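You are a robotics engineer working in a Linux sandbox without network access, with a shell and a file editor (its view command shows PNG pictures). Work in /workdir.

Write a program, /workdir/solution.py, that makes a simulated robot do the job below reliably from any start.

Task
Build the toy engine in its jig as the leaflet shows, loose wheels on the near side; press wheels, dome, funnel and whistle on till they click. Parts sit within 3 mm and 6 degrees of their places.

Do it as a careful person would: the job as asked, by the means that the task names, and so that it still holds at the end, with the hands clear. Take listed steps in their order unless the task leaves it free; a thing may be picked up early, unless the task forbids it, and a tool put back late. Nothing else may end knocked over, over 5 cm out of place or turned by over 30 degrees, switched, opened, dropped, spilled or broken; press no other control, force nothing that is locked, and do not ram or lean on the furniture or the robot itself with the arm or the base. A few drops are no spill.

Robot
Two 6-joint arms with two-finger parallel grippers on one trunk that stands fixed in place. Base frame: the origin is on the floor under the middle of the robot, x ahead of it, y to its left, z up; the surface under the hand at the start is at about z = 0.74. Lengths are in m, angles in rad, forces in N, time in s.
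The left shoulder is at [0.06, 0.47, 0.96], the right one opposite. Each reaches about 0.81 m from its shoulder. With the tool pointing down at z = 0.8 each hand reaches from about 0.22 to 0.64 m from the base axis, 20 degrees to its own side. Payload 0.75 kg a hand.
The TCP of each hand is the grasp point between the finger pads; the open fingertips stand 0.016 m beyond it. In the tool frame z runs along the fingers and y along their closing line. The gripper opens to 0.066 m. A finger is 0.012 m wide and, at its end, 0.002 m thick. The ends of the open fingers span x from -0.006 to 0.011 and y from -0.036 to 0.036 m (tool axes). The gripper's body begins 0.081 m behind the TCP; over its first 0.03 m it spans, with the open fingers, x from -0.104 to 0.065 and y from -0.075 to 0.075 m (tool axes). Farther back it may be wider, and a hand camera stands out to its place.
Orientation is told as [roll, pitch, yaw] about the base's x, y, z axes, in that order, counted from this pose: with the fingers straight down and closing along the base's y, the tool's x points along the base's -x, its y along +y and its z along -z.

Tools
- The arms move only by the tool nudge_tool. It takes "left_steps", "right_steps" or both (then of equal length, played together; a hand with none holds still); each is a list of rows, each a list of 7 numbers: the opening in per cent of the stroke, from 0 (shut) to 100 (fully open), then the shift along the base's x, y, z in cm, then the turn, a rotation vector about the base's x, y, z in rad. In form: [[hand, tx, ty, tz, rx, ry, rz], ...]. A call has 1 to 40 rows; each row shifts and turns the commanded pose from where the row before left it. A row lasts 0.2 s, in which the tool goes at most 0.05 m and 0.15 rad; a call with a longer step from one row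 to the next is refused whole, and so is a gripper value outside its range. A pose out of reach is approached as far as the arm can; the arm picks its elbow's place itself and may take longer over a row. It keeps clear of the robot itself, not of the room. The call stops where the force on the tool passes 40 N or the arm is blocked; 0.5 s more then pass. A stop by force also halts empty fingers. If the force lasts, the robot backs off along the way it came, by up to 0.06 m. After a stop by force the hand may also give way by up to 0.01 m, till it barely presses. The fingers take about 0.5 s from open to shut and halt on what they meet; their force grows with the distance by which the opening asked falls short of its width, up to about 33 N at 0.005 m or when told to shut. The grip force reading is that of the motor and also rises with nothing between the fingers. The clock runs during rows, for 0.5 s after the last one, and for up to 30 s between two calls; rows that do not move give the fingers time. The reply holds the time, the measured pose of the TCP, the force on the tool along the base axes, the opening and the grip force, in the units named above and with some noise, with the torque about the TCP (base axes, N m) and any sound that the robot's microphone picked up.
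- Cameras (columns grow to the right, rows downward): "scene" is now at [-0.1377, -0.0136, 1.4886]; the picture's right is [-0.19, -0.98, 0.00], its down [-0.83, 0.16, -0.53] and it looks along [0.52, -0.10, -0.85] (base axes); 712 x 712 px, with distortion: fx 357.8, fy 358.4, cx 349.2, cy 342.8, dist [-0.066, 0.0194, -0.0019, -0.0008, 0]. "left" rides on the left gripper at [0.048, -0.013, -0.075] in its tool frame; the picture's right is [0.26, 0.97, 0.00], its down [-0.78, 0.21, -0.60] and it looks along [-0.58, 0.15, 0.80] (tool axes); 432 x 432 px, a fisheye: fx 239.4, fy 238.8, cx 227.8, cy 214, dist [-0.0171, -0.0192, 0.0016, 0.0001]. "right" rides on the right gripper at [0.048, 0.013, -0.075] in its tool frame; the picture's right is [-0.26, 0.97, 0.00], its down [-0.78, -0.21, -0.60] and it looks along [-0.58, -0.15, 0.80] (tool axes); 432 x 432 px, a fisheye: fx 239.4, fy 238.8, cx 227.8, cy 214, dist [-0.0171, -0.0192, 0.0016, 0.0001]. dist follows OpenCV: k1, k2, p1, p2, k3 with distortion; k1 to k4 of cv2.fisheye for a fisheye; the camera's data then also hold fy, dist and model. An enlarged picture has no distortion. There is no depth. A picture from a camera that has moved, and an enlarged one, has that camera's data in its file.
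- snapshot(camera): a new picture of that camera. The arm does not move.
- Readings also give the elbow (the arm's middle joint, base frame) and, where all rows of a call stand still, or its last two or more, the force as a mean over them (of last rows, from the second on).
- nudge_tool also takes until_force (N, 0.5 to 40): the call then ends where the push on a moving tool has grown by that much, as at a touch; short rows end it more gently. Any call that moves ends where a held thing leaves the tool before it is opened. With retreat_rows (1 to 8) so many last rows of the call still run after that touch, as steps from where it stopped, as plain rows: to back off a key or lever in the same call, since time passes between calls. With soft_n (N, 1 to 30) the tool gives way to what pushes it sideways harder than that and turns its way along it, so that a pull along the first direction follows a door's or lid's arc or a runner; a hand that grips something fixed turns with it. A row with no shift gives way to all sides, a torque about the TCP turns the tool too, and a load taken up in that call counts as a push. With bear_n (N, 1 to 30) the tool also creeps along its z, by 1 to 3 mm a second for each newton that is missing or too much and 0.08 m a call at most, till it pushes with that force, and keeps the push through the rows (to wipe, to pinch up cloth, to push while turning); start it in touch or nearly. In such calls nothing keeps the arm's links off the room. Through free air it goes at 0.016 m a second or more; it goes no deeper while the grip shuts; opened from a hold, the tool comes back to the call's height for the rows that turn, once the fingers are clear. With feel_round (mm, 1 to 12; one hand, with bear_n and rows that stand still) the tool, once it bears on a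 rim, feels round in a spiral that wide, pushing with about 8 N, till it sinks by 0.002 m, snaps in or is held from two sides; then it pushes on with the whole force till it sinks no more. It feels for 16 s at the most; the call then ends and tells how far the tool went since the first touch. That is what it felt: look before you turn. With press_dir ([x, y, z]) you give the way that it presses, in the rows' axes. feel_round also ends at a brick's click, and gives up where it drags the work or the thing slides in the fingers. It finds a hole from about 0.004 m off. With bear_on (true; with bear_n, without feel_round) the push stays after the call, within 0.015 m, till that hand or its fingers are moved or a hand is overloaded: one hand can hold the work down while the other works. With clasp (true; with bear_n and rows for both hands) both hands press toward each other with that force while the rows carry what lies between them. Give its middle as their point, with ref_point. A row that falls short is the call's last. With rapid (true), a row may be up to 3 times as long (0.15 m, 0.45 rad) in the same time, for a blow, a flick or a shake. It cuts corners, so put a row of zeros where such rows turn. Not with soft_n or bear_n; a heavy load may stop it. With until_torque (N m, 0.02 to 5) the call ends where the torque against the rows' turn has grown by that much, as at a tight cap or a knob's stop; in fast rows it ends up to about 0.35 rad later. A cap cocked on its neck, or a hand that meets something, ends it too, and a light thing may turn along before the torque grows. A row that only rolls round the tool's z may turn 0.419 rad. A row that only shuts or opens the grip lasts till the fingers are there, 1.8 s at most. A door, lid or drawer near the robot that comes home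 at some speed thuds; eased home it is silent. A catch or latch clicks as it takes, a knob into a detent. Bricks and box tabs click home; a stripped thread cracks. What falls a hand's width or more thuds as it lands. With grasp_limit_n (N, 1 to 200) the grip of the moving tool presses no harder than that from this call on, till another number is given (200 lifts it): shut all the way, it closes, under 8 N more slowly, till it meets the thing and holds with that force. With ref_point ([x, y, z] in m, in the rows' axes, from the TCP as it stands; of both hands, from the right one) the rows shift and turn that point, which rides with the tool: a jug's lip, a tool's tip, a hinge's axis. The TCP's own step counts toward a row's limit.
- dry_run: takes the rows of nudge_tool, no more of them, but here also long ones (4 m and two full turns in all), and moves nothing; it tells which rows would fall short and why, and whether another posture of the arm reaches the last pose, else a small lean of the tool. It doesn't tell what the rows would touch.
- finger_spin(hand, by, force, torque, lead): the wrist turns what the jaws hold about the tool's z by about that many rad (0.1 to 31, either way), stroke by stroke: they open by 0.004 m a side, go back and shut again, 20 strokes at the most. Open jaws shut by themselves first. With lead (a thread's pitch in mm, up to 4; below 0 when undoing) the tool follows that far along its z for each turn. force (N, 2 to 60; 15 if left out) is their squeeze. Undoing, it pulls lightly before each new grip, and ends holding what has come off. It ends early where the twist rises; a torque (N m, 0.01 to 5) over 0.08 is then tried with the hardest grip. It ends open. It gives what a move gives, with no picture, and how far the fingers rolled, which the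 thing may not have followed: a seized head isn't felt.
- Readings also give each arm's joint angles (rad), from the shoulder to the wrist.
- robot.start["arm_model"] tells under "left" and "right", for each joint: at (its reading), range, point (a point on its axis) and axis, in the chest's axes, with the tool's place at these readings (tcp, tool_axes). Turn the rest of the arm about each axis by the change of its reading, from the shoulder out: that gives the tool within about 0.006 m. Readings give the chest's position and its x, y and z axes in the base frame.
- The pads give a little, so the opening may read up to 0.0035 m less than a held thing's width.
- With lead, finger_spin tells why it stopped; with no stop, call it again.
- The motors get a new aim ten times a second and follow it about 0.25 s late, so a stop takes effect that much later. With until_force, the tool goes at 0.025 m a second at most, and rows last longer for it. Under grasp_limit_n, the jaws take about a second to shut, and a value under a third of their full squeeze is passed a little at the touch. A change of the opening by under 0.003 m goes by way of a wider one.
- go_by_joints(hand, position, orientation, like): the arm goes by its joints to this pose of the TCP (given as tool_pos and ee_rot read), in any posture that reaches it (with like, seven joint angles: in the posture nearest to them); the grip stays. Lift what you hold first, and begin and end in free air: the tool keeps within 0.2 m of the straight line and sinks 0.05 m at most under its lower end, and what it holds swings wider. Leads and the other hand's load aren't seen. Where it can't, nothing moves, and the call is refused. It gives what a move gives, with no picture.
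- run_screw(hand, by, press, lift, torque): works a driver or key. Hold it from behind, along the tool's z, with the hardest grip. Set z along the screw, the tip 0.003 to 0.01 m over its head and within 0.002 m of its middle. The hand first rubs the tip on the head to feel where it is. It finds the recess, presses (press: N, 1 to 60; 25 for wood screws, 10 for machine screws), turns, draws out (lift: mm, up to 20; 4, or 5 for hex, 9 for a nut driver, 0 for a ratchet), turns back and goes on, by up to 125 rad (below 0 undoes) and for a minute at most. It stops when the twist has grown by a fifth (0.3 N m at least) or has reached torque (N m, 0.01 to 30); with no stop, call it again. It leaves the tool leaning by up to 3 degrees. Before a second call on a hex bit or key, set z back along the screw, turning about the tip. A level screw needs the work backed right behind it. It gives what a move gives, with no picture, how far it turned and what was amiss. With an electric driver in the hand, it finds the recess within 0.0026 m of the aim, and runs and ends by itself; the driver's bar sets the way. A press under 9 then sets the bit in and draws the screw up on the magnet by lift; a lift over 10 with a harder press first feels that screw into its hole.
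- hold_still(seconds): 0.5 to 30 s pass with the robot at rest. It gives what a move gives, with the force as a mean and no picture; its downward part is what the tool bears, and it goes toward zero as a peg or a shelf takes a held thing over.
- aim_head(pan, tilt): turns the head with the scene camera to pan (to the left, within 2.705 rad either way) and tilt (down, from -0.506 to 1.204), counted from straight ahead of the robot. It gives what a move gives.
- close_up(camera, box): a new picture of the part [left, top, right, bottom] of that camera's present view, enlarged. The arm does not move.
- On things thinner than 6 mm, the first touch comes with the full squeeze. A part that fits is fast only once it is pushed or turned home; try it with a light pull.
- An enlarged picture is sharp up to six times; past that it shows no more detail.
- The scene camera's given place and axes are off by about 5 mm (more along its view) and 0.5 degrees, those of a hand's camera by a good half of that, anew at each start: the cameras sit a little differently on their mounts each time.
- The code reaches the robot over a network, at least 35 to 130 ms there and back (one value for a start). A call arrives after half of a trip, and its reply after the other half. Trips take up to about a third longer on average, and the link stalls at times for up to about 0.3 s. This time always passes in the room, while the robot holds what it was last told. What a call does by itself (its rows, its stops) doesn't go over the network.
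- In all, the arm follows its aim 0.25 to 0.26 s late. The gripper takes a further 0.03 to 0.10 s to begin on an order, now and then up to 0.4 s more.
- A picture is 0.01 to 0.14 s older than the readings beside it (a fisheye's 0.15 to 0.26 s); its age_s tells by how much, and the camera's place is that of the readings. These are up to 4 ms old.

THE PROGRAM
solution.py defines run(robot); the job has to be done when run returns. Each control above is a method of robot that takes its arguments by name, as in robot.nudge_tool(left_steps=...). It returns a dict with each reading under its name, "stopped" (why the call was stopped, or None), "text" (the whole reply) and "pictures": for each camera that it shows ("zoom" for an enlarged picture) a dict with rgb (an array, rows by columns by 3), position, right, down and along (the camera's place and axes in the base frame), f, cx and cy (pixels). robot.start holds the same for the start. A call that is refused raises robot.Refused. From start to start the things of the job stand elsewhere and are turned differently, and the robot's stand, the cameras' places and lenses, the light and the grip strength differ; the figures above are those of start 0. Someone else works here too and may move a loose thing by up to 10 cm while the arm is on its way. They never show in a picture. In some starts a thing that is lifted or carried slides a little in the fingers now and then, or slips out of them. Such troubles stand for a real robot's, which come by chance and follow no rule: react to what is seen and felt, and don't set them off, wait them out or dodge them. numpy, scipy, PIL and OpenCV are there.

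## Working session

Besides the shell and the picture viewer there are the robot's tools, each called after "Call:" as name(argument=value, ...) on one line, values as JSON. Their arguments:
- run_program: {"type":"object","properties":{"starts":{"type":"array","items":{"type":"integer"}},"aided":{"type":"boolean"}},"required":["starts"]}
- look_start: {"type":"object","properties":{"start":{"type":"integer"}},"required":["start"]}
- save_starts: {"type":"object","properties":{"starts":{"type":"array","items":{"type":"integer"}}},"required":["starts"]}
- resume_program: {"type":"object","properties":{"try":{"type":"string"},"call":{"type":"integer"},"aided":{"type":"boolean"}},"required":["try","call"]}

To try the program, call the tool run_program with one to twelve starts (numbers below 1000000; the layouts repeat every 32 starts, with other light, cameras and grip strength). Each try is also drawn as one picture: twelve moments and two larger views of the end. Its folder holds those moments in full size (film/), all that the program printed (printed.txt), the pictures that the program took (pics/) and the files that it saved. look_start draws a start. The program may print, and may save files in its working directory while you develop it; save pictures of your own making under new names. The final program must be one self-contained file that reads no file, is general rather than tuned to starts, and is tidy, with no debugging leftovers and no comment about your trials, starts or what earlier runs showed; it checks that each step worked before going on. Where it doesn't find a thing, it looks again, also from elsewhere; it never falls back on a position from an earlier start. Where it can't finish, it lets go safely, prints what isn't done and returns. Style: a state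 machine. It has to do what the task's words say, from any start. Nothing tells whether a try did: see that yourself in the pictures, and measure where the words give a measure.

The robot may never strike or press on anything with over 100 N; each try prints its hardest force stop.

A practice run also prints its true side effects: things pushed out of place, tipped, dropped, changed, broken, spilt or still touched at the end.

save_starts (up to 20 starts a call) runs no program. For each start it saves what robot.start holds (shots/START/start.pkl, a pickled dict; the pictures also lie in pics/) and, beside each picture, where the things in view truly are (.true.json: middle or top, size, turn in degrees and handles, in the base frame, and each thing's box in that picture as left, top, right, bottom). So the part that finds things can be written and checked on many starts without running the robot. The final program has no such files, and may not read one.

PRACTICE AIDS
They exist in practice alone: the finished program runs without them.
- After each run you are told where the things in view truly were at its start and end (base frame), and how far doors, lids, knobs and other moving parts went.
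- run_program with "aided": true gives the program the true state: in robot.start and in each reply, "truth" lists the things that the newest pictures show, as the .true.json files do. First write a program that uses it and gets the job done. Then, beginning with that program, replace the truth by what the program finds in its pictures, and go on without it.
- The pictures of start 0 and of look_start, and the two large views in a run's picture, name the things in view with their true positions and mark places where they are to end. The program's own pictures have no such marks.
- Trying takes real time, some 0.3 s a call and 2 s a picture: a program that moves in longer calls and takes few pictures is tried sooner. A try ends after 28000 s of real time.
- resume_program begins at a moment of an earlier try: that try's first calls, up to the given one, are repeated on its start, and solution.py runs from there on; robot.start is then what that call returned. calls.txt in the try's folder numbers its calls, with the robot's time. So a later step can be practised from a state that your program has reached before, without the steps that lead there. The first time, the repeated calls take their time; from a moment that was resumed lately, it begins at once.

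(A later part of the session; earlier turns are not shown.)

```bash
cd /workdir; sed -n 250,482p src/i_hands.py
```

```text
                break
        return view, place

    def fit(self, step, choice):
        """Lowers the part onto the engine, searching a little if it lands on a rim. A cap is then pressed home."""
        load, arm = self.load, self.load.arm
        _, place = self.hover(step, choice, step.aside + Z * (step.catches[0] + 0.012))
        self.way_out, middle = arm.tool, apply(self.world.jig, (0, step.y, step.place[2, 3]))
        self.link.clicked()
        for x, y, turn in RETRY_OFFSETS:
            seated = self.aim(place, self.along(step.aside) + Z * (step.catches[0] + 0.005))
            target, point = motion(np.r_[self.along(step.aside) + (x, y, 0), 0, 0, turn], middle) @ seated, apply(inv(seated), middle)
            if self.lower(step, target, point):
                break
            arm.relax()
            arm.advance(shifted(arm.tool, Z * (step.catches[0] + arm.miss(target, point)[2])), point, Z, 0, 5 * MM, 8 * MM, gain=0.3)
        else:
            raise Trouble(f"{step} does not go in")
        if step.kind in CAPS:
            load.thing.home = self.press(arm, apply(inv(load.hold), load.thing.kind.middle))
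        if step.kind is AXLE:
            self.rest_axle(seated)
        self.let_go(relaxed=step.kind is not AXLE)
        load.thing.pose, load.thing.step = place, step

    def aim(self, place, offset):
        """Holds the part at an offset from its place and looks. Gives the hand's pose that would seat it."""
        load = self.load
        for _ in range(3):
            load.arm.glide(pose(offset) @ place @ load.hold)
            hold = load.hold
            seat = self.look(place)[1]
            if (np.abs(difference(load.hold, hold)) < tolerance(3, 3, 3, 0.04)).all():
                return seat @ load.hold
        raise Trouble(f"the {load.thing.kind.name} keeps sliding in the fingers")

    def lower(self, step, target, point):
        """Goes down past each catch in short strides, easing off where the part binds. Tells whether it got past them all."""
        arm = self.load.arm

        def height():
            return -arm.miss(target, point)[2]

        def slide(end, gain, free=False):
            for stride in (4 * MM if step.kind is ROOF else 8 * MM, 3 * MM, 3 * MM):
                if arm.advance(target, point, -Z, end, stride, 8 * MM, gain):
                    if free:
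                        arm.anchor()
                    return True
                nearly = height() < end + 2 * MM
                arm.relax()
                if nearly:
                    return True
            return False

        def past(catch, gain=0.7):
            return arm.advance(target, point, -Z, max(catch - 5 * MM, step.short), 2 * MM, 4 * MM, gain) or height() < catch - 3.5 * MM

        for catch in step.catches:
            if not slide(catch + 2.5 * MM, 0.7, free=catch == step.catches[0] or step.kind is AXLE):
                return False
            arm.settle(shifted(target, Z * (catch + 2 * MM)), tolerance(0.5, 0.5, 2, 0.008), point, tries=3)
            if not (past(catch) or step.kind is KEEPER and arm.rub(point, self.along(Y * 1 * MM)) and past(catch, gain=0)):
                return False
        if step.kind is AXLE:
            return slide(3 * MM, 0.3)
        if slide(max(3 * MM, step.short), 0.3):
            arm.advance(target, point, -Z, step.short or -1.5 * MM, 1.5 * MM, 2.5 * MM, gain=0)
        return True

    def rest_axle(self, level):
        """An axle only just balances in its slot: its wheel end is laid down first, and drawn lightly against the chassis."""
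        arm, across = self.load.arm, self.along(Y)
        dipped = motion(np.r_[Z * 1 * MM - across * (arm.miss(level, PADS)[:3] @ across), across * 3 * DEG], apply(level, PADS)) @ level
        arm.glide(shifted(dipped, self.along(np.array([2.5, 0, 1]) * MM)))
        if arm.advance(dipped, PADS, self.along(-X), 0.4 * MM, 1.5 * MM, 4 * MM, gain=0.5):
            arm.advance(dipped, PADS, self.along(-X), -2.5 * MM, 1.2 * MM, 1.8 * MM, gain=0.5)

    def press(self, arm, point):
        """Bears down harder and harder. Tells whether something has clicked."""
        for force in (5, 9, 14, 20):
            arm.bear(-Z * force, point)
            if self.link.clicked():
                return True
        return False

    def thread(self, step, choice):
        """Slides the wheel onto its axle, which is watched through the wheel's hole, and levels the two."""
        load, arm, axle = self.load, self.load.arm, self.world.in_line(AXLE, step)
        view, place = self.hover(step, choice, np.array([-0.025, 0, 0.042]))
        seen = self.eyes.sight_axle(self.eyes.enlarged(arm.hand, view, apply(axle.pose, Z * 0.06), 0.016), axle, 0.4)
        turn, way = rot(turn_between(place[:3, 2], axle.pose[:3, 2])) @ place[:3, :3], -axle.pose[:3, 2]

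        def miss(distance=0.0):
            """What the hand has to do to hold the wheel's face in line with the axle, at a distance before its end."""
            return arm.miss(pose(apply(axle.pose, Z * (AXLE.height + distance)), turn) @ load.hold, hub)

        def aside():
            return miss()[:3] - way * (miss()[:3] @ way)

        hub, fine = inv(load.hold)[:3, 3], tolerance(0.6, 0.2, 0.2, 0.005)
        self.way_out = pose(apply(axle.pose, Z * (AXLE.height + 0.018)), turn) @ load.hold
        arm.glide(shifted(self.way_out, way * 4 * MM))
        arm.settle(shifted(self.way_out, way * 9 * MM), tolerance(2, 1, 1, 0.015), hub, tries=4)
        for looks, allowed in enumerate(np.linspace(0.5, 1.4, 10) * MM):
            held, shows = self.eyes.sight_through_wheel(load, axle, (0.2, 0.8, 1.2))
            seen, hub = seen or shows, inv(load.hold)[:3, 3]
            if (left := miss()[:3] @ way) < 3.5 * MM and norm(aside()) < allowed and held and seen:
                break
            if looks > 2 and not seen:
                raise Trouble(f"the axle for {step} does not show")
            arm.steer(miss(max(left - 4 * MM, 2.3 * MM)), hub, fine)
        else:
            raise Trouble(f"{step} does not line up with its axle")
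        start, stride, depth, axle.astray = axle.middle, left + 2.5 * MM, -left, True
        for _ in range(6):
            arm.steer(np.r_[0.7 * aside(), 0, 0, 0], hub, fine, way * stride)
            if depth < 1 * MM and norm(aside()) > 2.6 * MM:
                raise Trouble(f"{step} has missed its axle")
            self.eyes.sight_through_wheel(load, axle, (1.0, 0.4, 0.4))
            depth, stride = -miss()[:3] @ way, 2.3 * MM
            if depth > 7 * MM or (axle.middle - start) @ way > 4.5 * MM or (place - load.place)[:3, 3] @ way < 2.5 * MM:
                break
        if depth < 4.5 * MM:
            raise Trouble(f"{step} does not go onto its axle")
        start = arm.tool
        end = pose(self.along(np.array([-0.8 * MM, (load.place - place)[:3, 3] @ self.along(Y), 0.5 * MM]))) @ place @ load.hold
        for share in (0.5, 1):
            arm.steer(arm.miss(stepped(start, difference(end, start) * share), hub), hub, fine)
        self.let_go()
        load.thing.pose, load.thing.step, axle.pose, axle.astray = place, step, self.world.jig @ axle.step.place, False

    def poke(self, thing, hub, radius, stroke):
        """Pushes a part toward its place with the shut fingers, and stays there. Tells how far short they came to rest."""
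        thing.pose = self.world.jig @ thing.step.place
        choice = Planner(self.world, self.arms, self.world.bodies(thing)).pokes(thing, apply(thing.pose, hub), radius, stroke)
        if not choice:
            return None
        arm, start = choice.arm, shifted(choice.tool, -stroke)
        self.travel(arm, shifted(start, Z * 0.025))
        self.way_out = arm.tool
        self.eyes.sight_engine(arm, self.eyes.hand_view(arm), without=thing)
        arm.glide(shifted(start, Z * 5 * MM))
        arm.settle(start, tolerance(1.5, 1.5, 1, 0.03), PADS, tries=3)
        arm.advance(choice.tool, PADS, unit(stroke), -5 * MM, 3 * MM, 4.5 * MM)
        return arm.miss(choice.tool, PADS)[:3] @ unit(stroke)

    def push_flush(self, axle):
        """Pushes an axle in till its fixed wheel lies against the chassis."""
        stroke, axle.astray = 0.017 if axle.astray else 0.011, False
        if self.poke(axle, np.zeros(3), 0.015, self.along(-X * stroke)) is not None:
            self.out.relax()
            self.out.shift(self.along(X * 4 * MM))
            self.withdraw()

    def push_down(self, thing):
        """Pushes a part down from above, beside the peg if that stands out of it."""
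        top = Z * thing.kind.height + X * 0.013 * (thing.kind in (SMOKEBOX, CAB, ROOF))
        high = max(0, thing.middle[2] - apply(self.world.jig @ thing.step.place, thing.kind.middle)[2])
        self.link.clicked()
        if (short := self.poke(thing, top, 0, -Z * (high + 8 * MM))) is None:
            raise Trouble(f"no hand can get at {thing.step} to press it")
        thing.home = self.press(self.out, PADS) if thing.kind in CAPS else abs(short) < 2.5 * MM
        self.out.relax()
        self.withdraw()
        if short < -3.5 * MM and not thing.home:
            self.world.things.remove(thing)
            raise Trouble(f"the fingers do not feel {thing.step}")

    def pinch(self, wheel):
        """Presses a wheel onto its axle: one fingertip bears on the far wheel's tread while the other closes on the hub."""
        world, axle = self.world, self.world.in_line(AXLE, wheel.step)
        others = [body for thing in world.things if thing not in (wheel, axle) for body in thing.bodies]
        choice = Planner(world, self.arms, world.fixtures() + [Body(JIG, world.jig)] + others).pinches(wheel.step)
        if not choice:
            raise Trouble(f"no hand can get at {wheel.step} to press it")
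        arm, outward, tip = choice.arm, choice.place[:3, 2], inv(choice.grasp.tool)[:3, 3]
        astride = shifted(choice.tool, self.along(-X * 4 * MM))
        self.travel(arm, shifted(astride, outward * 0.028), opening=FULL_GAP)
        self.way_out = arm.tool
        arm.settle(shifted(astride, outward * 0.028), tolerance(1, 2, 2, 0.02), tip, tries=2)
        arm.advance(astride, tip, -outward, 7 * MM, 5 * MM, 5 * MM)
        view = self.eyes.hand_view(arm)
        self.eyes.sight_engine(arm, view)
        wheel.pose = world.jig @ shifted(wheel.step.place, -X * 2 * MM)
        if not self.eyes.locate(view, wheel, spread_of((2 * MM, 0.4 * MM, 0.4 * MM), 0), 0.5):
            raise Trouble(f"{wheel.step} does not show")
        hub = apply(inv(world.jig) @ wheel.pose, Z * WHEEL.height)[0]
        target = shifted(choice.tool, self.along(X * (hub + 0.0372)))
        arm.settle(shifted(target, outward * 3 * MM), tolerance(0.5, 1, 1, 0.01), tip)
        arm.settle(shifted(target, outward * 0.5 * MM), tolerance(0.4, 0.8, 0.5, 0.01), tip)
        clicked = self.squeeze(arm, target, tip, outward)
        arm.relax()
        arm.set_gap(FULL_GAP)
        self.withdraw()
        wheel.home = axle.home = clicked or self.link.clicked()
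        if wheel.home:
            wheel.pose = world.jig @ wheel.step.place

    def squeeze(self, arm, target, tip, outward):
        """Bears on the tread, dragging the fingertip so that it keeps its place, and closes. Tells whether it has clicked."""
        def strayed(way):
            return (apply(arm.tool, tip * (1, arm.gap / FULL_GAP, 1)) - apply(target, tip)) @ way / MM

        def on_tread():
            return strayed(outward) > -4 and -3.5 < strayed(far) < 4

        self.link.clicked()
        far, opening = self.along(X), arm.gap - 7.5 * MM
        for bearing, drag in ((2.5, 0), (5, 2.5), (8, 4.5), (12, 4.5), (16, 4.5)):
            if strayed(outward) < -4:
                return False
            arm.bear(-outward * bearing - far * np.clip(drag + 1.5 * strayed(far), -3, min(bearing, 9)), tip)
        for grip, bearing, push in ((12, 16, 0), (12, 21, 2), (16, 21, 2)):
            for action in (functools.partial(arm.set_gap, opening, grip), functools.partial(arm.bear, -outward * bearing + far * push, tip)):
                if on_tread():
                    action()
                if self.link.clicked():
                    return True
        return False

    def inspect(self, thing):
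        """Checks, with the hand that has just let go, that a part is on the engine, and whether it is right down."""
        view, level = self.eyes.hand_view(self.out), thing.middle[2]
        self.eyes.sight_engine(self.out, view, without=thing)
        if not (thing.home or self.eyes.sight_seated(view, thing)):
            raise Trouble(f"{thing.step} does not show in its place")
        if thing.kind not in (AXLE, WHEEL, *CAPS):
            thing.home = thing.middle[2] < level + 2.5 * MM
        if thing.home:
            thing.pose = self.world.jig @ thing.step.place
```

```bash
cd /workdir; cat src/e_arm.py
```

```text
# ----------------------------------------------------------------------------- arms

SHOULDERS = {"left": np.array([0.06, 0.47, 0.96]), "right": np.array([0.06, -0.47, 0.96])}
UPPER_ARM, CRANK, FOREARM, HAND_LENGTH = 0.30586, 0.1961, 0.2999, 0.1998
JOINT_RANGE = np.array([(-1.75, 1.75), (-1.7, 1.21), (0.2, 3.0), (-2.2, 2.2), (0.13, 2.17), (-3.0, 3.0)]).T
JOINT_SIGNS = {"left": np.array([-1, 1, 1, -1, 1, -1]), "right": np.ones(6)}
COMPLIANCE = np.array([2.9, 2.9, 2.1, 4.0, 4.0, 4.0]) * 1e-3
REVERSAL_DOUBTS = np.array([3.0, 0.7, 1.5, 5.0, 5.0, 5.0]) * 1e-3
DOWN = np.diag([-1.0, 1.0, -1.0])
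CAMERA_MOUNTS = {hand: pose((0.0481, -side * 0.0127, -0.0745), rot(Z * -side * 0.2588) @ rot(Y * -0.6395) @ rot(Z * np.pi / 2))
                 for hand, side in zip(HANDS, (1, -1))}


def about_y(angle):
    c, s = np.cos(angle), np.sin(angle)
    return np.array([[c, 0, s], [0, 1, 0], [-s, 0, c]])


def about_z(angle):
    c, s = np.cos(angle), np.sin(angle)
    return np.array([[c, -s, 0], [s, c, 0], [0, 0, 1]])


def links(hand, q):
    """The tool's pose, and a point on each joint's axis with its direction."""
    waist = about_z(q[0])
    forearm = waist @ about_y(q[1] + q[2])
    rolled = forearm @ about_z(q[3])
    tool = rolled @ about_y(q[4]) @ about_z(q[5])
    shoulder = SHOULDERS[hand]
    elbow = shoulder + waist @ about_y(q[1] + CRANK)[:, 2] * UPPER_ARM
    wrist = elbow + forearm[:, 2] * FOREARM
    return (pose(wrist + tool[:, 2] * HAND_LENGTH, tool), np.array([shoulder, shoulder, elbow, elbow, wrist, wrist]),
            np.array([Z, waist[:, 1], waist[:, 1], forearm[:, 2], rolled[:, 1], tool[:, 2]]))


def forward(hand, q):
    return links(hand, q)[0]


def inverse(hand, tools):
    """The joint angles for tool poses, with the elbow up and the wrist unflipped; NaN out of reach."""
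    x, y, z = np.moveaxis(tools[..., :3, 3] - tools[..., :3, 2] * HAND_LENGTH - SHOULDERS[hand], -1, 0)
    cosine = (x * x + y * y + z * z - UPPER_ARM ** 2 - FOREARM ** 2) / (2 * UPPER_ARM * FOREARM)
    waist, bend = np.arctan2(y, x), np.arccos(np.where(np.abs(cosine) < 1, cosine, np.nan))
    lean = np.arctan2(np.hypot(x, y), z) - np.arctan2(FOREARM * np.sin(bend), UPPER_ARM + FOREARM * cosine)
    c, s, cp, sp = np.cos(waist), np.sin(waist), np.cos(lean + bend), np.sin(lean + bend)
    forearm = np.array([[c * cp, s * cp, -sp], [-s, c, 0 * c], [c * sp, s * sp, cp]])
    m = np.einsum("ij...,...jk->ik...", forearm, tools[..., :3, :3])
    return np.stack([waist, lean - CRANK, bend + CRANK, np.arctan2(m[1, 2], m[0, 2]),
                     np.arccos(m[2, 2].clip(-1, 1)), np.arctan2(m[2, 1], -m[2, 0])], -1)


def jacobian(hand, q, point=(0, 0, 0)):
    """How a point of the tool shifts and turns with each joint."""
    tool, points, axes = links(hand, q)
    return np.c_[np.cross(axes, apply(tool, point) - points), axes].T


def sag_and_friction(hand, q):
    """How far each joint hangs past its aim, and how far it trails its aim when it turns."""
    tool, points, axes = links(hand, q)
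    centres = np.array([(points[1] + points[2]) / 2, (points[2] + points[4]) / 2, points[4] + 0.08 * tool[:3, 2]])
    weights = np.array([[0, 0, 0], [7.8, 5.9, 8.8], [0, 5.9, 8.8], [0, 0, 8.8], [0, 0, 8.8], [0, 0, 0]])
    torques = np.einsum("jm,jmk,jk->j", weights, np.cross(centres - points[:, None], -Z), axes)
    return (torques * COMPLIANCE,
            np.array([2.3, 1.2, 4.5, 2.8, 2.5, 3.5]) * 1e-3 + np.abs(torques) * (0, 1.6e-3, 0, 0, 0, 0))


class Calibration:
    """How the hands and their cameras truly lie, as learnt from pictures of the jig and the fingers.

    The world is the frame in which the jig stands where the head camera put it. The unknowns are
    the robot's place in it and, for each arm, its foot, its joints' offsets and its camera's mount."""

    DOUBTS = np.r_[0.01, 0.01, 0.001, 0.001, 0.001, 0.01,
                   np.tile(np.r_[[0.001] * 6, 0.014, 0.012, 0.014, 0.04, 0.03, 0.03, 0.002, 0.002, 0.0035, [0.004] * 3], 2)]
    NOISE = np.diag([0.25 * MM] * 3 + [0.0012] * 3) ** 2

    def __init__(self, pivot):
        self.pivot, self.sightings, self.mounts = pivot, [], []
        self.errors, self.covariance = np.zeros(len(self.DOUBTS)), np.diag(self.DOUBTS ** 2)

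    @staticmethod
    def columns(hand, group):
        first = 6 + 18 * HANDS.index(hand) + 6 * ("foot", "joints", "mount").index(group)
        return slice(first, first + 6)

    def base(self, hand):
        return motion(self.errors[:6] + self.errors[self.columns(hand, "foot")], self.pivot)

    def mount(self, hand):
        return stepped(CAMERA_MOUNTS[hand], self.errors[self.columns(hand, "mount")])

    def tool(self, hand, q):
        return self.base(hand) @ forward(hand, q + self.errors[self.columns(hand, "joints")])

    def joints(self, hand, tools):
        return inverse(hand, inv(self.base(hand)) @ tools) - self.errors[self.columns(hand, "joints")]

    def camera(self, hand, q):
        """The camera's pose, and how it shifts and turns with each unknown."""
        tool, points, axes = links(hand, q + self.errors[self.columns(hand, "joints")])
        camera, turn = tool @ self.mount(hand), tool[:3, :3]
        slopes = np.zeros((6, len(self.errors)))
        slopes[:, :6] = np.eye(6)
        slopes[:3, 3:6] = np.cross(np.eye(3), camera[:3, 3] - self.pivot).T
        slopes[:, self.columns(hand, "foot")] = slopes[:, :6]
        slopes[:, self.columns(hand, "joints")] = np.c_[np.cross(axes, camera[:3, 3] - points), axes].T
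        slopes[:, self.columns(hand, "mount")] = np.kron(np.eye(2), turn)
        return self.base(hand) @ camera, slopes

    def camera_doubt(self, hand, q):
        slopes = self.camera(hand, q)[1]
        return slopes @ self.covariance @ slopes.T + self.NOISE

    def add_sighting(self, hand, q, camera, covariance):
        self.sightings.append((hand, q, camera, np.linalg.inv(covariance + self.NOISE)))
        self.solve()

    def add_mount(self, hand, mount, covariance):
        self.mounts.append((hand, mount, np.linalg.inv(covariance + self.NOISE * 2)))
        self.solve()

    def solve(self):
        """Least squares over all that was seen; what disagrees with the rest counts for less."""
        for attempt in range(3):
            rows = []
            for hand, q, seen, trust in self.sightings:
                camera, slopes = self.camera(hand, q)
                rows.append((slopes, difference(seen, camera), trust))
            for hand, seen, trust in self.mounts:
                rows.append((np.eye(len(self.errors))[self.columns(hand, "mount")], difference(seen, self.mount(hand)), trust))
            information = np.diag(self.DOUBTS ** -2.0)
            pull = -information @ self.errors
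            for slopes, miss, trust in rows:
                extra = slopes @ self.covariance @ slopes.T
                weight = 1 / (1 + miss @ np.linalg.solve(np.linalg.inv(trust) + extra, miss) / 30)
                information = information + weight * slopes.T @ trust @ slopes
                pull = pull + weight * slopes.T @ trust @ miss
            self.errors = self.errors + np.linalg.solve(information, pull)
        self.covariance = np.linalg.inv(information)


class Trouble(Exception):
    """A step did not work."""


class Link:
    """The robot, with its latest readings and the sounds heard since they were last asked for."""

    def __init__(self, robot):
        self.robot, self.readings, self.sounds = robot, dict(robot.start), []

    def call(self, control, **arguments):
        try:
            reply = getattr(self.robot, control)(**arguments)
        except self.robot.Refused as refusal:
            raise Trouble(f"{control} was refused: {refusal}") from refusal
        self.readings.update(reply)
        self.sounds += [line for line in reply["text"].splitlines() if line.startswith("heard")]
        return reply

    def clicked(self):
        sounds, self.sounds = self.sounds, []
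        return any(word in sound for sound in sounds for word in ("snap", "click"))


def tolerance(x, y, z, turn):
    """Tolerances from millimetres along the axes and an angle about each."""
    return np.array([x * MM, y * MM, z * MM, turn, turn, turn])


class Arm:
    """Moves one hand along true poses in the world, making up for its joints' sag and friction.

    goal is where the joints are being steered to, and aim is what the motors are told for that."""

    def __init__(self, link, hand, calibration):
        self.link, self.hand, self.calibration = link, hand, calibration
        self.opening, self.sides = FULL_GAP, np.zeros(6)
        self.read()
        self.anchor()

    def read(self):
        """Takes the joints' angles from their own coarse readings and from the finer pose of the tool."""
        readings = self.link.readings
        angles = np.array(readings[self.hand + "_joint angles"])[[0, 1, 3, 4, 5, 6]] * JOINT_SIGNS[self.hand]
        roll, pitch, yaw = readings[self.hand + "_ee_rot"]
        tool = pose(readings[self.hand + "_tool_pos"], about_z(yaw) @ about_y(pitch) @ rot(X * roll) @ DOWN)
        weights = np.repeat([6.0, 0.5], 3)
        rows = np.r_[jacobian(self.hand, angles) * weights[:, None], np.eye(6)]
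        miss = np.r_[difference(tool, forward(self.hand, angles)) * weights, np.zeros(6)]
        self.q = angles + np.linalg.lstsq(rows, miss, rcond=None)[0]
        self.gap = readings[self.hand + "_finger_gap"]

    def anchor(self):
        """Infers the motors' aim from where the joints have come to rest in free air."""
        sag, friction = sag_and_friction(self.hand, self.q)
        self.goal, self.aim = self.q, self.q - sag + self.sides * friction

    @property
    def tool(self):
        return self.calibration.tool(self.hand, self.q)

    def reach(self, tools):
        """The joint angles for tool poses; NaN where they are out of range."""
        q = self.calibration.joints(self.hand, tools)
        return np.where(((q > JOINT_RANGE[0]) & (q < JOINT_RANGE[1])).all(-1, keepdims=True), q, np.nan)

    def follow(self, path, **options):
        """Goes through the joint angles of a path, a row each."""
        if not np.isfinite(path).all():
            raise Trouble(f"a pose is out of the {self.hand} arm's reach")
        rows = []
        for q in path:
            turning = ((q - self.goal) * self.sides > 0) | (np.abs(q - self.goal) > 0.001)
            self.sides, self.goal = np.where(turning, np.sign(q - self.goal), self.sides), np.where(turning, q, self.goal)
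            sag, friction = sag_and_friction(self.hand, self.goal)
            before, self.aim = self.aim, self.goal - sag + self.sides * friction
            step = difference(forward(self.hand, self.aim), forward(self.hand, before))
            count = int(max(norm(step[:3]) / 0.048, norm(step[3:]) / 0.145)) + 1
            rows += [[100 * float(np.clip(self.opening / FULL_GAP, 0, 1))] + (step * (100, 100, 100, 1, 1, 1) / count).tolist()] * count
        for first_row in range(0, len(rows), 40):
            reply = self.link.call("nudge_tool", **{self.hand + "_steps": rows[first_row:first_row + 40]}, **options)
            self.read()
            if reply["stopped"]:
                self.sides = np.zeros(6)
                self.anchor()
                raise Trouble(f"the {self.hand} arm was stopped: {reply['stopped']}")

    def swing(self, goal):
        """Moves through free air, straight through the joints' angles, easing in and out."""
        self.anchor()
        path = np.linspace(self.q, goal, 17)
        poses = [forward(self.hand, q) for q in path]
        steps = np.array([difference(b, a) for a, b in zip(poses, poses[1:])])
        rows = np.r_[0, np.cumsum(np.linalg.norm(steps / np.repeat([0.032, 0.11], 3), axis=1))]
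        marks = np.r_[0.4, np.arange(1.2, rows[-1] - 1.0, 1.0), rows[-1] - np.array([1.0, 0.4, 0.1, 0])]
        marks = np.unique(marks.clip(min(0.1, rows[-1]), rows[-1]))
        self.follow(np.stack([np.interp(marks, rows, column) for column in path.T], 1))

    def glide(self, target, stride=0.015):
        """Takes the tool straight to a pose through free air, easing in at the end."""
        self.anchor()
        step = difference(target, self.tool)
        count = int(np.ceil(max(norm(step[:3]) / stride, norm(step[3:]) / 0.08, 1e-6)))
        shares = np.arange(1, count + 1) / count if count < 3 else np.r_[np.arange(1, count), count - 0.3, count] / count
        self.follow(self.calibration.joints(self.hand, np.array([stepped(self.tool, step * share) for share in shares])), soft_n=30)

    def shift(self, vector, stride=0.015):
        self.glide(shifted(self.tool, vector), stride)

    def miss(self, target, point):
        """How far a point of the tool has to shift, and the tool to turn, to get to the target."""
        return difference(target @ pose(point), self.tool @ pose(point))

    def steer(self, miss, point, tolerances, onward=np.zeros(3)):
        """Takes away a miss while going onward. A joint that has to turn back for the miss is used the least."""
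        slopes = jacobian(self.hand, self.q, point)
        stride, scaled, doubts = np.linalg.solve(slopes, np.r_[onward, 0, 0, 0]), slopes / tolerances[:, None], np.full(6, 0.008)
        for _ in range(2):
            step = stride + np.linalg.solve(scaled.T @ scaled + np.diag(doubts ** -2.0), scaled.T @ (miss / tolerances))
            doubts = np.where((step * self.sides < 0) & (np.abs(stride) < 0.002), REVERSAL_DOUBTS, 0.008)
        self.follow(np.linspace(self.goal, self.goal + step, 2 + int(norm(onward) / 0.005))[1:], soft_n=30)

    def lag(self, point):
        """How far a point of the tool is from where it is being steered to."""
        return self.miss(self.calibration.tool(self.hand, self.goal), point)[:3]

    def settle(self, target, tolerances, point=np.zeros(3), tries=6):
        """Corrects the tool's pose till each part of its miss is within the tolerances."""
        for _ in range(tries):
            miss = self.miss(target, point)
            excess = np.abs(miss / tolerances).max()
            held_up = norm(self.lag(point)) > 8 * MM
            if excess < 1 or held_up and norm(miss[:3]) < 3 * MM:
                return
            if held_up:
                raise Trouble(f"something holds the {self.hand} hand up")
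            self.steer(miss, point, tolerances * 0.5 / max(1, excess / 2))

    def advance(self, target, point, way, end, stride, patience, gain=0.7):
        """Goes along a way till the target is no farther than end. Tells whether nothing held the tool up.

        It steers back to the line by a share of its miss; while something slows the tool, just its goal is kept on the line.
        It gives up once the tool has fallen behind by patience, which presses with about a newton a millimetre."""
        behind, miss, lag = 0.0, self.miss(target, point), self.lag(point)
        while (left := miss[:3] @ way) > end + 0.4 * MM:
            onward, aside = min(stride, max(left - end, 1 * MM)), miss if behind < 1 * MM else np.r_[miss[:3] - lag, 0, 0, 0]
            self.steer((aside - np.r_[way * (aside[:3] @ way), 0, 0, 0]) * gain, point, tolerance(0.3, 0.3, 0.3, 0.004), way * onward)
            miss, lag = self.miss(target, point), self.lag(point)
            lost = onward - (left - miss[:3] @ way)
            behind = behind + lost if lost > 0.3 * onward else 0.0
            if behind > (patience if lag @ way > 0.7 * patience else 3 * patience) or norm(np.cross(lag, way)) > 7 * MM:
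                return False
        return True

    def bear(self, force, point):
        """Loads the joints so that a point of the tool presses with a force on what it rests against."""
        goal = self.q + COMPLIANCE * (jacobian(self.hand, self.q, point)[:3].T @ force)
        self.follow(np.linspace(self.goal, goal, 4)[1:], soft_n=30)

    def rub(self, point, stroke):
        """Slides a point of the tool to and fro while it bears on a rim. Tells whether it has sunk in."""
        level = apply(self.tool, point)[2]
        self.bear(-Z * 3.5, point)
        for side in [1] * 3 + [-1] * 6 + [1] * 7:
            self.steer(np.zeros(6), point, tolerance(1, 1, 1, 0.01), stroke * side)
            if apply(self.tool, point)[2] < level - 1.3 * MM:
                self.relax()
                return True
        return False

    def relax(self):
        self.bear(np.zeros(3), np.zeros(3))

    def set_gap(self, opening, grip=200):
        self.opening = opening
        self.follow([self.goal] * 4, grasp_limit_n=grip)
```

```bash
cd /workdir; cat src/h_eyes.py; cat src/c_parts.py
```

```text
# ----------------------------------------------------------------------------- seeing

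class Bore:
    """A wheel seen so closely that it hides everything but what shows through its hole."""

    colour, margin = "wood", 0.0

    def __init__(self, place):
        self.pose = place

    def hides(self, eye, points, skin=0):
        eye, points = apply(inv(self.pose), eye), apply(inv(self.pose), points)
        crossings = [eye + (points - eye) * ((depth - eye[2]) / (points - eye)[:, 2:]).clip(0, 1) for depth in (0.7 * MM, 11.3 * MM)]
        return np.linalg.norm(np.array(crossings)[..., :2], axis=-1).max(0) > 4.15 * MM


class Eyes:
    """Keeps the world up to date with the head camera and the hands' cameras."""

    def __init__(self, link, world):
        self.link, self.world, self.mats = link, world, {hand: [] for hand in HANDS}

    def head_view(self):
        view = View(self.link.call("snapshot", camera="scene")["pictures"]["scene"])
        view.balance(self.world.mat_points())
        return view

    def enlarged(self, camera, whole, point, radius):
        """A camera's enlarged view of a ball about a point."""
        half = np.clip(whole.focal[0] * radius / norm(point - whole.eye), 36, whole.size.min() / 2)
        u, v = whole.project(point).clip(half, whole.size - half)
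        box = [int(u - half), int(v - half), int(u + half), int(v + half)]
        view = View(self.link.call("close_up", camera=camera, box=box)["pictures"]["zoom"])
        view.pose, view.mat, view.fingers = whole.pose @ inv(whole.given) @ view.pose, whole.mat, whole.fingers
        if camera == "scene":
            view.balance(self.world.mat_points(), whole.mat)
        return view

    def find_jig(self):
        """Finds the jig where the head looks, and the leaflet behind it. Tells whether the jig was there."""
        world, ahead = self.world, 0.7 * self.link.readings["head pan, tilt"][0]
        world.jig = pose((0.48, ahead, TABLE))
        whole = self.head_view()
        for offset in (0, 0.08, -0.08, 0.18, -0.18):
            world.jig = pose((0.48, ahead + offset, TABLE))
            world.jig = Match([whole], world.engine(), [], world.jig[:3, 3], spread_of((0.05, 0.05, 0), (0, 0, 0.03))).motion @ world.jig
            close = self.enlarged("scene", whole, world.jig[:3, 3] + Z * 0.05, 0.19)
            match = Match([close], world.engine(), [], world.jig[:3, 3], spread_of((0.005, 0.005, 0), (0, 0, 0.02)))
            if match.score > 0.6:
                world.jig = match.motion @ world.jig
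                break
        else:
            return False
        guesses = [shifted(world.jig, np.array([x, y, 0])) for x in (0.2, 0.3) for y in (-0.07, 0.07)]
        matches = [(Match([whole], [Body(LEAFLET, guess, "white")], world.engine(), guess[:3, 3],
                          spread_of((0.04, 0.04, 0), (0, 0, 0.15))), guess) for guess in guesses]
        match, guess = max(matches, key=lambda pair: pair[0].score)
        world.leaflet = match.motion @ guess
        return True

    def survey(self, fallen):
        """Checks each loose part with the head camera, and looks for those that are not where they were."""
        world, whole, jig = self.world, self.head_view(), self.world.jig[:3, 3]
        views = [self.enlarged("scene", whole, np.array([x, jig[1] + y, TABLE]), radius)
                 for x, radius in ((0.63, 0.25), (0.36, 0.26)) for y in (0, 0.38, -0.38)]
        ground = Ground(views, jig[:2] - (0.245, 0.62), jig[:2] + (0.37, 0.62), world.fixtures() + world.engine())
        unseen = [thing for thing in world.loose_things() if ground.hidden(thing)]
        gone = [thing for thing in world.loose_things() if thing not in unseen and not ground.confirms(thing, world.bodies(thing))]
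        world.things = [thing for thing in world.things if thing not in gone + unseen]
        ground.cover(world.loose())
        for thing in ground.find(world.missing(), world.bodies(), fallen, world.believes):
            thing.relays = max([other.relays for other in gone if other.kind is thing.kind], default=0)
            if not any(other.kind is thing.kind and norm(other.middle - thing.middle) < 0.025 for other in unseen):
                world.things.append(thing)
        for thing in unseen:
            if thing.kind in world.missing() and all(norm(thing.middle - other.middle) > 0.02 for other in world.things):
                world.things.append(thing)

    def engine_view(self):
        """The head camera's enlarged view of the engine, laid onto the jig."""
        world = self.world
        view = self.enlarged("scene", self.head_view(), world.jig[:3, 3] + Z * 0.07, 0.15)
        match = Match([view], world.engine()[:1], world.engine()[1:] + world.loose(), world.jig[:3, 3] + Z * 0.04, spread_of(4 * MM, 0.008))
        if match.score > 0.5:
            view.pose = inv(match.motion) @ view.pose
        return view

    def hand_view(self, arm):
        self.link.call("hold_still", seconds=0.5)
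        arm.read()
        view = View(self.link.call("snapshot", camera=arm.hand)["pictures"][arm.hand])
        view.ride(arm)
        if len(self.mats[arm.hand]) < 7:
            view.balance(self.world.mat_points())
            self.mats[arm.hand].append(view.mat)
        view.balance(self.world.mat_points(), np.median(self.mats[arm.hand], 0))
        return view

    def sight_engine(self, arm, view, without=None):
        """Matches the engine and learns from it. Gives the motion from where it is believed to be to where it is seen."""
        doubt = 2 * arm.calibration.camera_doubt(arm.hand, arm.q) + np.diag(np.repeat([0.8 * MM, 0.003], 3) ** 2)
        match = Match([view], self.world.engine(without), view.fingers + self.world.loose() + (without.bodies if without else []),
                      view.eye, np.linalg.cholesky(doubt))
        if match.score < 0.55 or match.count < 40:
            return None
        seen = inv(match.motion) @ view.pose
        arm.calibration.add_sighting(arm.hand, arm.q, seen, match.covariance)
        view.ride(arm)
        return view.pose @ inv(seen)

    @staticmethod
    def sight_fingers(arm, view):
        """Learns the camera's mount from how it sees the fingers."""
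        view.pose = arm.calibration.mount(arm.hand)
        match = Match([view], finger_bodies(np.eye(4), arm.gap), [], view.eye, spread_of(3 * MM, 0.005))
        if match.score > 0.6:
            arm.calibration.add_mount(arm.hand, inv(match.motion) @ view.pose, match.covariance)

    def locate(self, view, thing, spread, least=0.62, farthest=np.inf):
        """Matches a part where it is believed to be. Tells whether it shows there."""
        match = Match([view], thing.bodies, view.fingers + self.world.bodies(thing), thing.middle, spread)
        if match.score < least or match.count < 12 or np.abs(match.amounts).max() > farthest:
            return False
        thing.pose = match.motion @ thing.pose
        return True

    def sight_seated(self, view, thing):
        """Matches a part on the engine, in its place or short of it. Tells whether it shows."""
        if thing.kind is AXLE:
            return self.sight_axle(view, thing, 0.55)
        place, entry = self.world.jig @ thing.step.place, self.world.jig[:3, :3] @ thing.step.entry
        spreads = ([((2, 0.6, 0.8), 0), ((3, 1, 1.5), (0, 0.1, 0.06))] if thing.kind is WHEEL
                   else [((1.3, 0.8, 1.5), 0), ((1.3, 0.8, 7), 0)])
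        seen = any(self.locate(view, thing, spread_of(np.array(shift) * MM, turn), 0.6, farthest=5) for shift, turn in spreads)
        thing.pose = shifted(place, entry * (entry @ (thing.middle - apply(place, thing.kind.middle))))
        return seen

    def confirm(self, arm, whole, thing):
        """Whether a hand's view from above shows a part about where it is believed to be."""
        self.sight_engine(arm, whole, without=thing)
        view = self.enlarged(arm.hand, whole, thing.middle, 0.03 + np.ptp(thing.kind.corners, axis=0).max() / 2)
        if not thing.step:
            return self.locate_loose(arm, view, thing, 4 * MM, 0.05) or self.refind(whole, thing)
        return self.sight_axle(view, thing, 0.6, rough=True) if thing.kind is AXLE else self.sight_seated(view, thing)

    def locate_loose(self, arm, view, thing, shift, turn):
        height = np.sqrt(arm.calibration.camera_doubt(arm.hand, arm.q)[2, 2] + (0.5 * MM) ** 2)
        return self.locate(view, thing, thing.doubt(shift, height, turn))

    def search(self, view, point, radius, kinds, fallen, without=None):
        """The parts of some kinds that a hand's view shows about a point, beside those that are known."""
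        known = view.fingers + self.world.bodies(without)
        return Ground([view], point[:2] - radius, point[:2] + radius, known).find(kinds, known, fallen, self.world.believes)

    def refind(self, view, thing):
        """Searches for a loose part around where it was believed to be. Tells whether it shows."""
        for found in self.search(view, thing.middle, 0.14, [thing.kind], True, without=thing):
            thing.pose = found.pose
            return True
        return False

    def sight_held(self, view, load, doubt=1.0, wary=False):
        """Matches the part in the fingers, as it was taken or as it has slid since. Tells how well it shows.

        When wary, nothing but a plain slide changes the hold."""
        tool, kind = load.arm.tool, load.thing.kind
        place = tool @ inv(load.taken)

        def match(slide, swing, tilt):
            spread = np.kron(np.eye(2), tool[:3, :3]) @ spread_of((slide, 0.4 * MM, slide), (tilt, swing, tilt))
            if kind is AXLE:
                spread[:3] -= 0.9 * np.outer(place[:3, 2], place[:3, 2]) @ spread[:3]
            return Match([view], kind.bodies(place), view.fingers + self.world.bodies(load.thing),
                         apply(tool, (PAD_MIDDLE, 0, FINGERTIP - 3 * MM)), spread, plain=kind is AXLE)

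        sure, best = 0.55 if kind is AXLE else 0.78, match(*np.array([0.5 * MM, 0.008, 0.005]) * doubt)
        if best.score < (0.55 if wary else 0.85):
            slid = max((match(*sizes) for sizes in ((1.5 * MM, 0.03, 0.015), (5 * MM, 0.2, 0.02))), key=lambda option: option.score)
            if slid.score > max(0.88 if wary else sure, best.score + 0.15):
                best, load.taken, wary = slid, inv(slid.motion @ place) @ tool, False
        if best.score > sure and not wary:
            load.hold = inv(best.motion @ place) @ tool
        return best.score

    def sight_axle(self, view, axle, least, rough=False):
        """Matches an axle in its slot, where it tips over the chassis' far edge: its shaft, or roughly by its wheel. Tells whether it shows."""
        motions = np.array([[0.6 * MM, 0, 0, 0, 0, 0], [0.7 * MM, 0, 0, 0, 0.045, 0], [0, 0.4 * MM, 0, 0, 0, 0],
                            [0, 0, 0, 0, 0, 0.01], [0, 0, 0.2 * MM, 0, 0, 0]]).T * (2.5 if rough else 1)
        match = Match([view], axle.bodies if rough else axle.bodies[1:], view.fingers + self.world.bodies(axle),
                      apply(self.world.jig, (0.02, axle.step.y, 0.028)), np.kron(np.eye(2), self.world.jig[:3, :3]) @ motions, plain=not rough)
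        if match.score > least:
            axle.pose = match.motion @ axle.pose
        return match.score > least

    def sight_through_wheel(self, load, axle, doubts):
        """Matches the held wheel's hole and the axle's end that shows in it. Tells of each whether it was there."""
        def sight_hole():
            hole = Match([view], [Body(WHEEL_FACE, load.place, "red")], [], load.place[:3, 3], spread_of(0.6 * MM, 0), plain=True)
            if hole.score > 0.5:
                load.hold = inv(hole.motion @ load.place) @ load.arm.tool
            return hole.score > 0.5

        whole = self.hand_view(load.arm)
        view = self.enlarged(load.arm.hand, whole, apply(load.place, WHEEL.middle), 0.013)
        held = sight_hole() or (self.sight_held(whole, load) > 0.8) | sight_hole()
        x, y, depth = apply(inv(load.place) @ axle.pose, Z * AXLE.height)
        place = shifted(axle.pose, load.place[:3, :3] @ (-x, -y, 0) * (depth > 0))
        end = Match([view], AXLE.bodies(place)[1:], [Bore(load.place)], apply(place, Z * AXLE.height),
                    np.kron(np.eye(2), self.world.jig[:3, :3]) @ spread_of(np.array(doubts) * MM, 0), plain=True)
        if held and end.score > 0.4:
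            axle.pose = end.motion @ place
        return held, held and end.score > 0.4


# ----------------------------------------------------------------------------- the engine's parts

TABLE = 0.74
SLOTS = (52, 0, -52)
AXLE_HEIGHT = 33


def jig_shape():
    """The jig with the chassis in it. The engine runs along y, with the tall peg at the plus end."""
    outline = [(-119, 22), (119, 22), (119, 38), (102, 38), (102, 58)]
    for y in SLOTS:
        outline += [(y + 8, 58), (y + 8, 39), (y + 5.5, 39), (y + 5.5, 28),
                    (y - 5.5, 28), (y - 5.5, 39), (y - 8, 39), (y - 8, 58)]
    shape = Shape().prism(outline + [(-102, 58), (-102, 38), (-119, 38)], (-20, 20), solid=False)
    shape.slab((-20, 20), (-119, 119), (0, 22)).box((-20, 20), (-119, 119), (22, 28))
    for lower, upper in (((-119, -57.5), (-102, -60)), ((-46.5, -5.5), (-44, -8)),
                         ((5.5, 46.5), (8, 44)), ((57.5, 119), (60, 102))):
        shape.box((-20, 20), lower, (27, 38)).box((-20, 20), upper, (37, 58))
    for y, top in ((78, 154), (26, 97.6), (-26, 122.2), (-78, 122.2)):
        shape.lathe([(5, 57), (5, top - 2.2), (3.5, top)], (0, y))
    for end in (1, -1):
        shape.lathe([(3.9, 37), (3.9, 51), (2.6, 53)], (0, end * 110.5))
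        shape.slab((-30.1, 30.1), sorted((end * 120, end * 150)), (0, 31)).mark(circle(2.9, 31.3, (0, end * 135.3)), Z)
        for side in (1, -1):
            shape.slab(sorted((side * 21, side * 30.1)), sorted((end * 95, end * 119)), (0, 31))
    return shape


def drum_shape(length, holes):
    """A lying cylinder, flat at the top and the bottom."""
    angles = np.linspace(-1, 1, 9) * np.arcsin(22 / 25)
    side = 25 * np.c_[np.cos(angles), np.sin(angles)]
    return Shape().prism(np.r_[side, -side] + (0, 22), (-length / 2, length / 2)).holes(5.5, holes, 0, 44)


def cab_shape():
    shape = Shape().slab((-26, 26), (-26, 26), (0, 66), corner=2).holes(5.5, [(0, 0)], 0, 66)
    window = circle(11.2, 26, (0, 46.5))[:, [2, 0, 1]]
    for quarter in range(4):
        turn = rot(Z * quarter * np.pi / 2)
        shape.mark(window @ turn.T, turn @ X)
    return shape


def wheel_shape():
    return Shape().lathe([(20, 0), (22, 2), (22, 10), (20, 12)])


WHEEL_FACE = Shape().holes(9.5, [(0, 0)], 0, 12).holes(5.2, [(0, 0)], 0, 12)


class Grip:
    """Where the pads can close on a part, in mm: on a point that the fingertips pass by depth.

    A band of two heights in place of the point's z lets the fingertips go down to the band's far end."""

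    def __init__(self, point, closing, width, depth, cost=0.0):
        self.across, self.band = np.array(point[:2]) * MM, np.atleast_1d(point[2]) * MM
        self.closing, self.width, self.depth, self.cost = closing, width * MM, depth * MM, cost

    def point(self, lean):
        below = self.depth * abs(np.cos(lean)) + 5.5 * MM * abs(np.sin(lean))
        if len(self.band) == 1 or abs(np.cos(lean)) < 0.3:
            return np.r_[self.across, self.band.mean()]
        return np.r_[self.across, self.band[0] + below if np.cos(lean) > 0 else self.band[1] - below]


class Kind:
    """A kind of part, as it stands upright on the origin.

    turns: in how many turns about z it looks the same (0 for round parts); flips: whether also upside down.
    sides: the directions that can point down once it has fallen over; props: more of them if it leans on something."""

    def __init__(self, name, pieces, turns, flips, grips, sides, props=()):
        self.name, self.pieces, self.round, self.flips, self.grips = name, pieces, turns == 0, flips, grips
        self.colour = pieces[0][1]
        self.corners = np.concatenate([corners for shape, _ in pieces for corners in shape.corners])
        self.height = self.corners[:, 2].max()
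        self.middle = Z * self.height / 2
        self.turns = turns or 24
        self.symmetries = np.array([pose(rotation=rot(Z * 2 * np.pi * k / self.turns)) for k in range(self.turns)])
        if flips:
            self.symmetries = np.r_[self.symmetries, self.symmetries @ pose(Z * self.height, rot(X * np.pi))]
        self.lies = [self.resting(pose(rotation=rot(turn_between(unit(side + 1e-6 * X), -Z)))) for side in (-Z, *sides, *props)]
        self.rests = self.lies[:1 + len(sides)]

    def resting(self, place):
        """The same turn, with the middle above the origin and the lowest point on it."""
        return shifted(place, -np.r_[apply(place, self.middle)[:2], apply(place, self.corners)[:, 2].min()])

    def bodies(self, place):
        return [Body(shape, place, colour) for shape, colour in self.pieces]


AXLE = Kind("axle", [(wheel_shape(), "red"),
                     (Shape().lathe([(5, 11), (5, 54), (4, 54.01), (4, 65), (3, 66)], pieces=[(0, 1), (2, 4)]), "wood")],
            0, False, [Grip((0, 0, 65), Y, 8, 4), Grip((0, 0, 40), Y, 10, 5)], [X + 0.32 * Z], [X - 0.3 * Z, X - Z, X - 2.5 * Z])
WHEEL = Kind("wheel", [(wheel_shape().holes(9.5, [(0, 0)], 0, 12).holes(5, [(0, 0)], 0, 12), "red")],
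             0, False, [Grip((0, 0, (2.5, 9.5)), Y, 44, 4)], [X], [X - 0.6 * Z, X - 2.5 * Z])
KEEPER = Kind("keeper", [(Shape().slab((-7.4, 7.4), (-19.8, 19.8), (0, 18.8), corner=0.6, bevel=0.6), "walnut")], 2, True,
              [Grip((0, 0, (11, 19)), Y, 39.6, 2), Grip((0, 0, 10), Y, 39.6, 3), Grip((0, 0, 10), X, 14.8, 3)]
              + [Grip((0, y, (11, 19)), X, 14.8, 2, abs(y) / 40) for y in (0, 12, -12)], [X, Y])
BEAM = Kind("buffer beam", [(Shape().slab((-8, 8), (-29, 29), (0, 19.6), corner=1.5).holes(4.4, [(0, 0)], 0, 19.6), "yellow")], 2, True,
            [Grip((0, 0, 10), Y, 58, 3)] + [Grip((0, y, 10), X, 16, 2, abs(y) / 25) for y in (0, 26, -26)], [X, Y])
PLATE = Kind("footplate", [(Shape().slab((-120, 120), (-29, 29), (0, 10), corner=3)
                            .holes(5.5, [(x, 0) for x in (-78, -26, 26, 78)], 0, 10), "walnut")], 2, True,
             [Grip((x, 0, (2, 8)), Y, 58, 3, (x / 40) ** 2) for x in (0, 20, -20, 40, -40, 65, -65, 95, -95)], [Y])
BOILER = Kind("boiler", [(drum_shape(102, [(-26, 0), (26, 0)]), "green")], 2, True,
              [Grip((x, 0, 22), Y, 50, 8, (x / 45) ** 2) for x in (0, 20, -20, 38, -38)], [X, Y])
SMOKEBOX = Kind("smokebox", [(drum_shape(52, [(0, 0)]), "black")], 2, True, [Grip((0, 0, 22), Y, 50, 8), Grip((0, 0, 26), X, 52, 3)], [X, Y])
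CAB = Kind("cab", [(cab_shape(), "blue")], 4, False, [Grip((0, 0, z), Y, 52, 3) for z in (33, 52)], [X, Z])
ROOF = Kind("roof", [(Shape().lathe([(29, 0), (29, 6), (12, 10)]).holes(5.5, [(0, 0)], 0, 10), "white")],
            0, False, [Grip((0, 0, (1.6, 7)), Y, 58, 3)], [X, Z])
WHISTLE = Kind("whistle", [(Shape().lathe([(9.8, 0), (9.8, 13), (5, 15), (5, 19), (7.5, 21), (7.5, 22), (3, 27)],
                                          pieces=[(0, 2), (3, 6)]), "red")],
               0, False, [Grip((0, 0, (2.5, 12)), Y, 19.6, 4)], [X])
DOME = Kind("dome", [(Shape().lathe([(14, 0), (14, 12), (13.2, 15.5), (11.6, 18.7), (9.2, 21.4), (5, 23.4), (1, 24)]), "yellow")],
            0, False, [Grip((0, 0, (2.5, 13)), Y, 28, 4)], [X, Z])
FUNNEL = Kind("funnel", [(Shape().lathe([(11.5, 0), (11.2, 11), (10, 24), (16.8, 38), (16.8, 42)], pieces=[(0, 2), (2, 4)]), "black")],
              0, False, [Grip((0, 0, 39), Y, 33.6, 5), Grip((0, 0, (3, 14)), Y, 23, 4)], [X - 0.14 * Z, Z])
CAPS = (DOME, FUNNEL, WHISTLE)


class Step:
    """One part's place in the jig's frame, in mm, with its turn in quarters.

    catches: how far from that place it meets a peg or a rim on its way in. It keeps aside
    by so much on that way, and it is let go short of its place."""

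    def __init__(self, kind, position, turn, catches, aside=0 * X, short=0):
        self.kind, self.place, self.aside = kind, pose(np.array(position) * MM, rot(turn * np.pi / 2)), aside * MM
        self.catches, self.short, self.entry = np.array(catches) * MM, short * MM, -X if kind is WHEEL else Z
        self.y = self.place[1, 3]

    def __str__(self):
        return f"the {self.kind.name} at {self.y / MM:+.0f} mm"


STEPS = ([Step(AXLE, (32, y, AXLE_HEIGHT), -Y, [47, 11], aside=2.5 * X) for y in SLOTS]
         + [Step(WHEEL, (-22, y, AXLE_HEIGHT), -Y, [12]) for y in sorted(SLOTS, key=abs)]
         + [Step(KEEPER, (0, y, 39), Z, [19], short=9.5) for y in SLOTS]
         + [Step(BEAM, (0, y, 38), Z, [20, 15], aside=0.8 * np.sign(y) * Y) for y in (110.5, -110.5)]
         + [Step(PLATE, (0, 0, 58), Z, [96, 64.2, 39.6]), Step(BOILER, (0, 0, 68), Z, [54.2, 29.6]),
            Step(SMOKEBOX, (0, -78, 68), Z, [54.2, 44]), Step(CAB, (0, 78, 68), Z, [86, 44]), Step(ROOF, (0, 78, 134), Z, [20]),
            Step(DOME, (0, -26, 112), Z, [10.2]), Step(FUNNEL, (0, -78, 112), Z, [10.2]), Step(WHISTLE, (0, 78, 144), Z, [10])])


def last_step(kind):
    return [step for step in STEPS if step.kind is kind][-1]


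JIG = jig_shape()
LEAFLET = Shape().loft([np.array([(lean, -210, z), (back, -210, z), (back, 210, z), (lean, 210, z)])
                        for lean, back, z in ((0, 170, 0), (160, 170, 255))])
APRON = Shape().box((-160, 60), (-110, 110), (0, 30))
STAND = Shape().box((-400, 185), (-700, 700), (740, 840))


# ----------------------------------------------------------------------------- the hand's shape

FULL_GAP = 0.066
PAD_MIDDLE, FINGERTIP = 3.4 * MM, 15.5 * MM
PADS = np.array([PAD_MIDDLE, 0, FINGERTIP])


def finger_shape(side):
    """One finger, with the end of its pad at y = 0. The pads lean together toward the tips."""
    levels = [(-74, -22, 18, 8, 31), (-50, -27, 29, 6.5, 30), (-30, -18.7, 17.4, 4.84, 22.2), (15.5, -1.6, 8.5, 0, 1.45)]
    rings = [np.array([(x0, side * y0, z), (x1, side * y0, z), (x1, side * y1, z), (x0, side * y1, z)])[::side]
             for z, x0, x1, y0, y1 in levels]
    shape = Shape().loft(rings[2:])
    shape.keep_edges(shape.ends[:, :, 2].max(1) > 0)
    return shape.solid(rings[1:3]).solid(rings[:2])


def palm_shape():
    """The rail, the two camera housings and the wrist."""
    shape = Shape().box((-24, 22), (-75, 75), (-103, -73)).box((20, 66), (-25, 25), (-94, -72))
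    shape.solid([(x, y, z) for y in (-23, 23) for x, z in ((-20, -100), (-63, -112), (-103, -95), (-113, -118), (-74, -138), (-20, -138))])
    return shape.box((-24, 24), (-34, 34), (-230, -100))


FINGERS = {side: finger_shape(side) for side in (1, -1)}
PALM = palm_shape()


def finger_bodies(tool, gap):
    return [Body(shape, tool @ pose(Y * side * gap / 2), "black", margin=0.9 * MM) for side, shape in FINGERS.items()]
```

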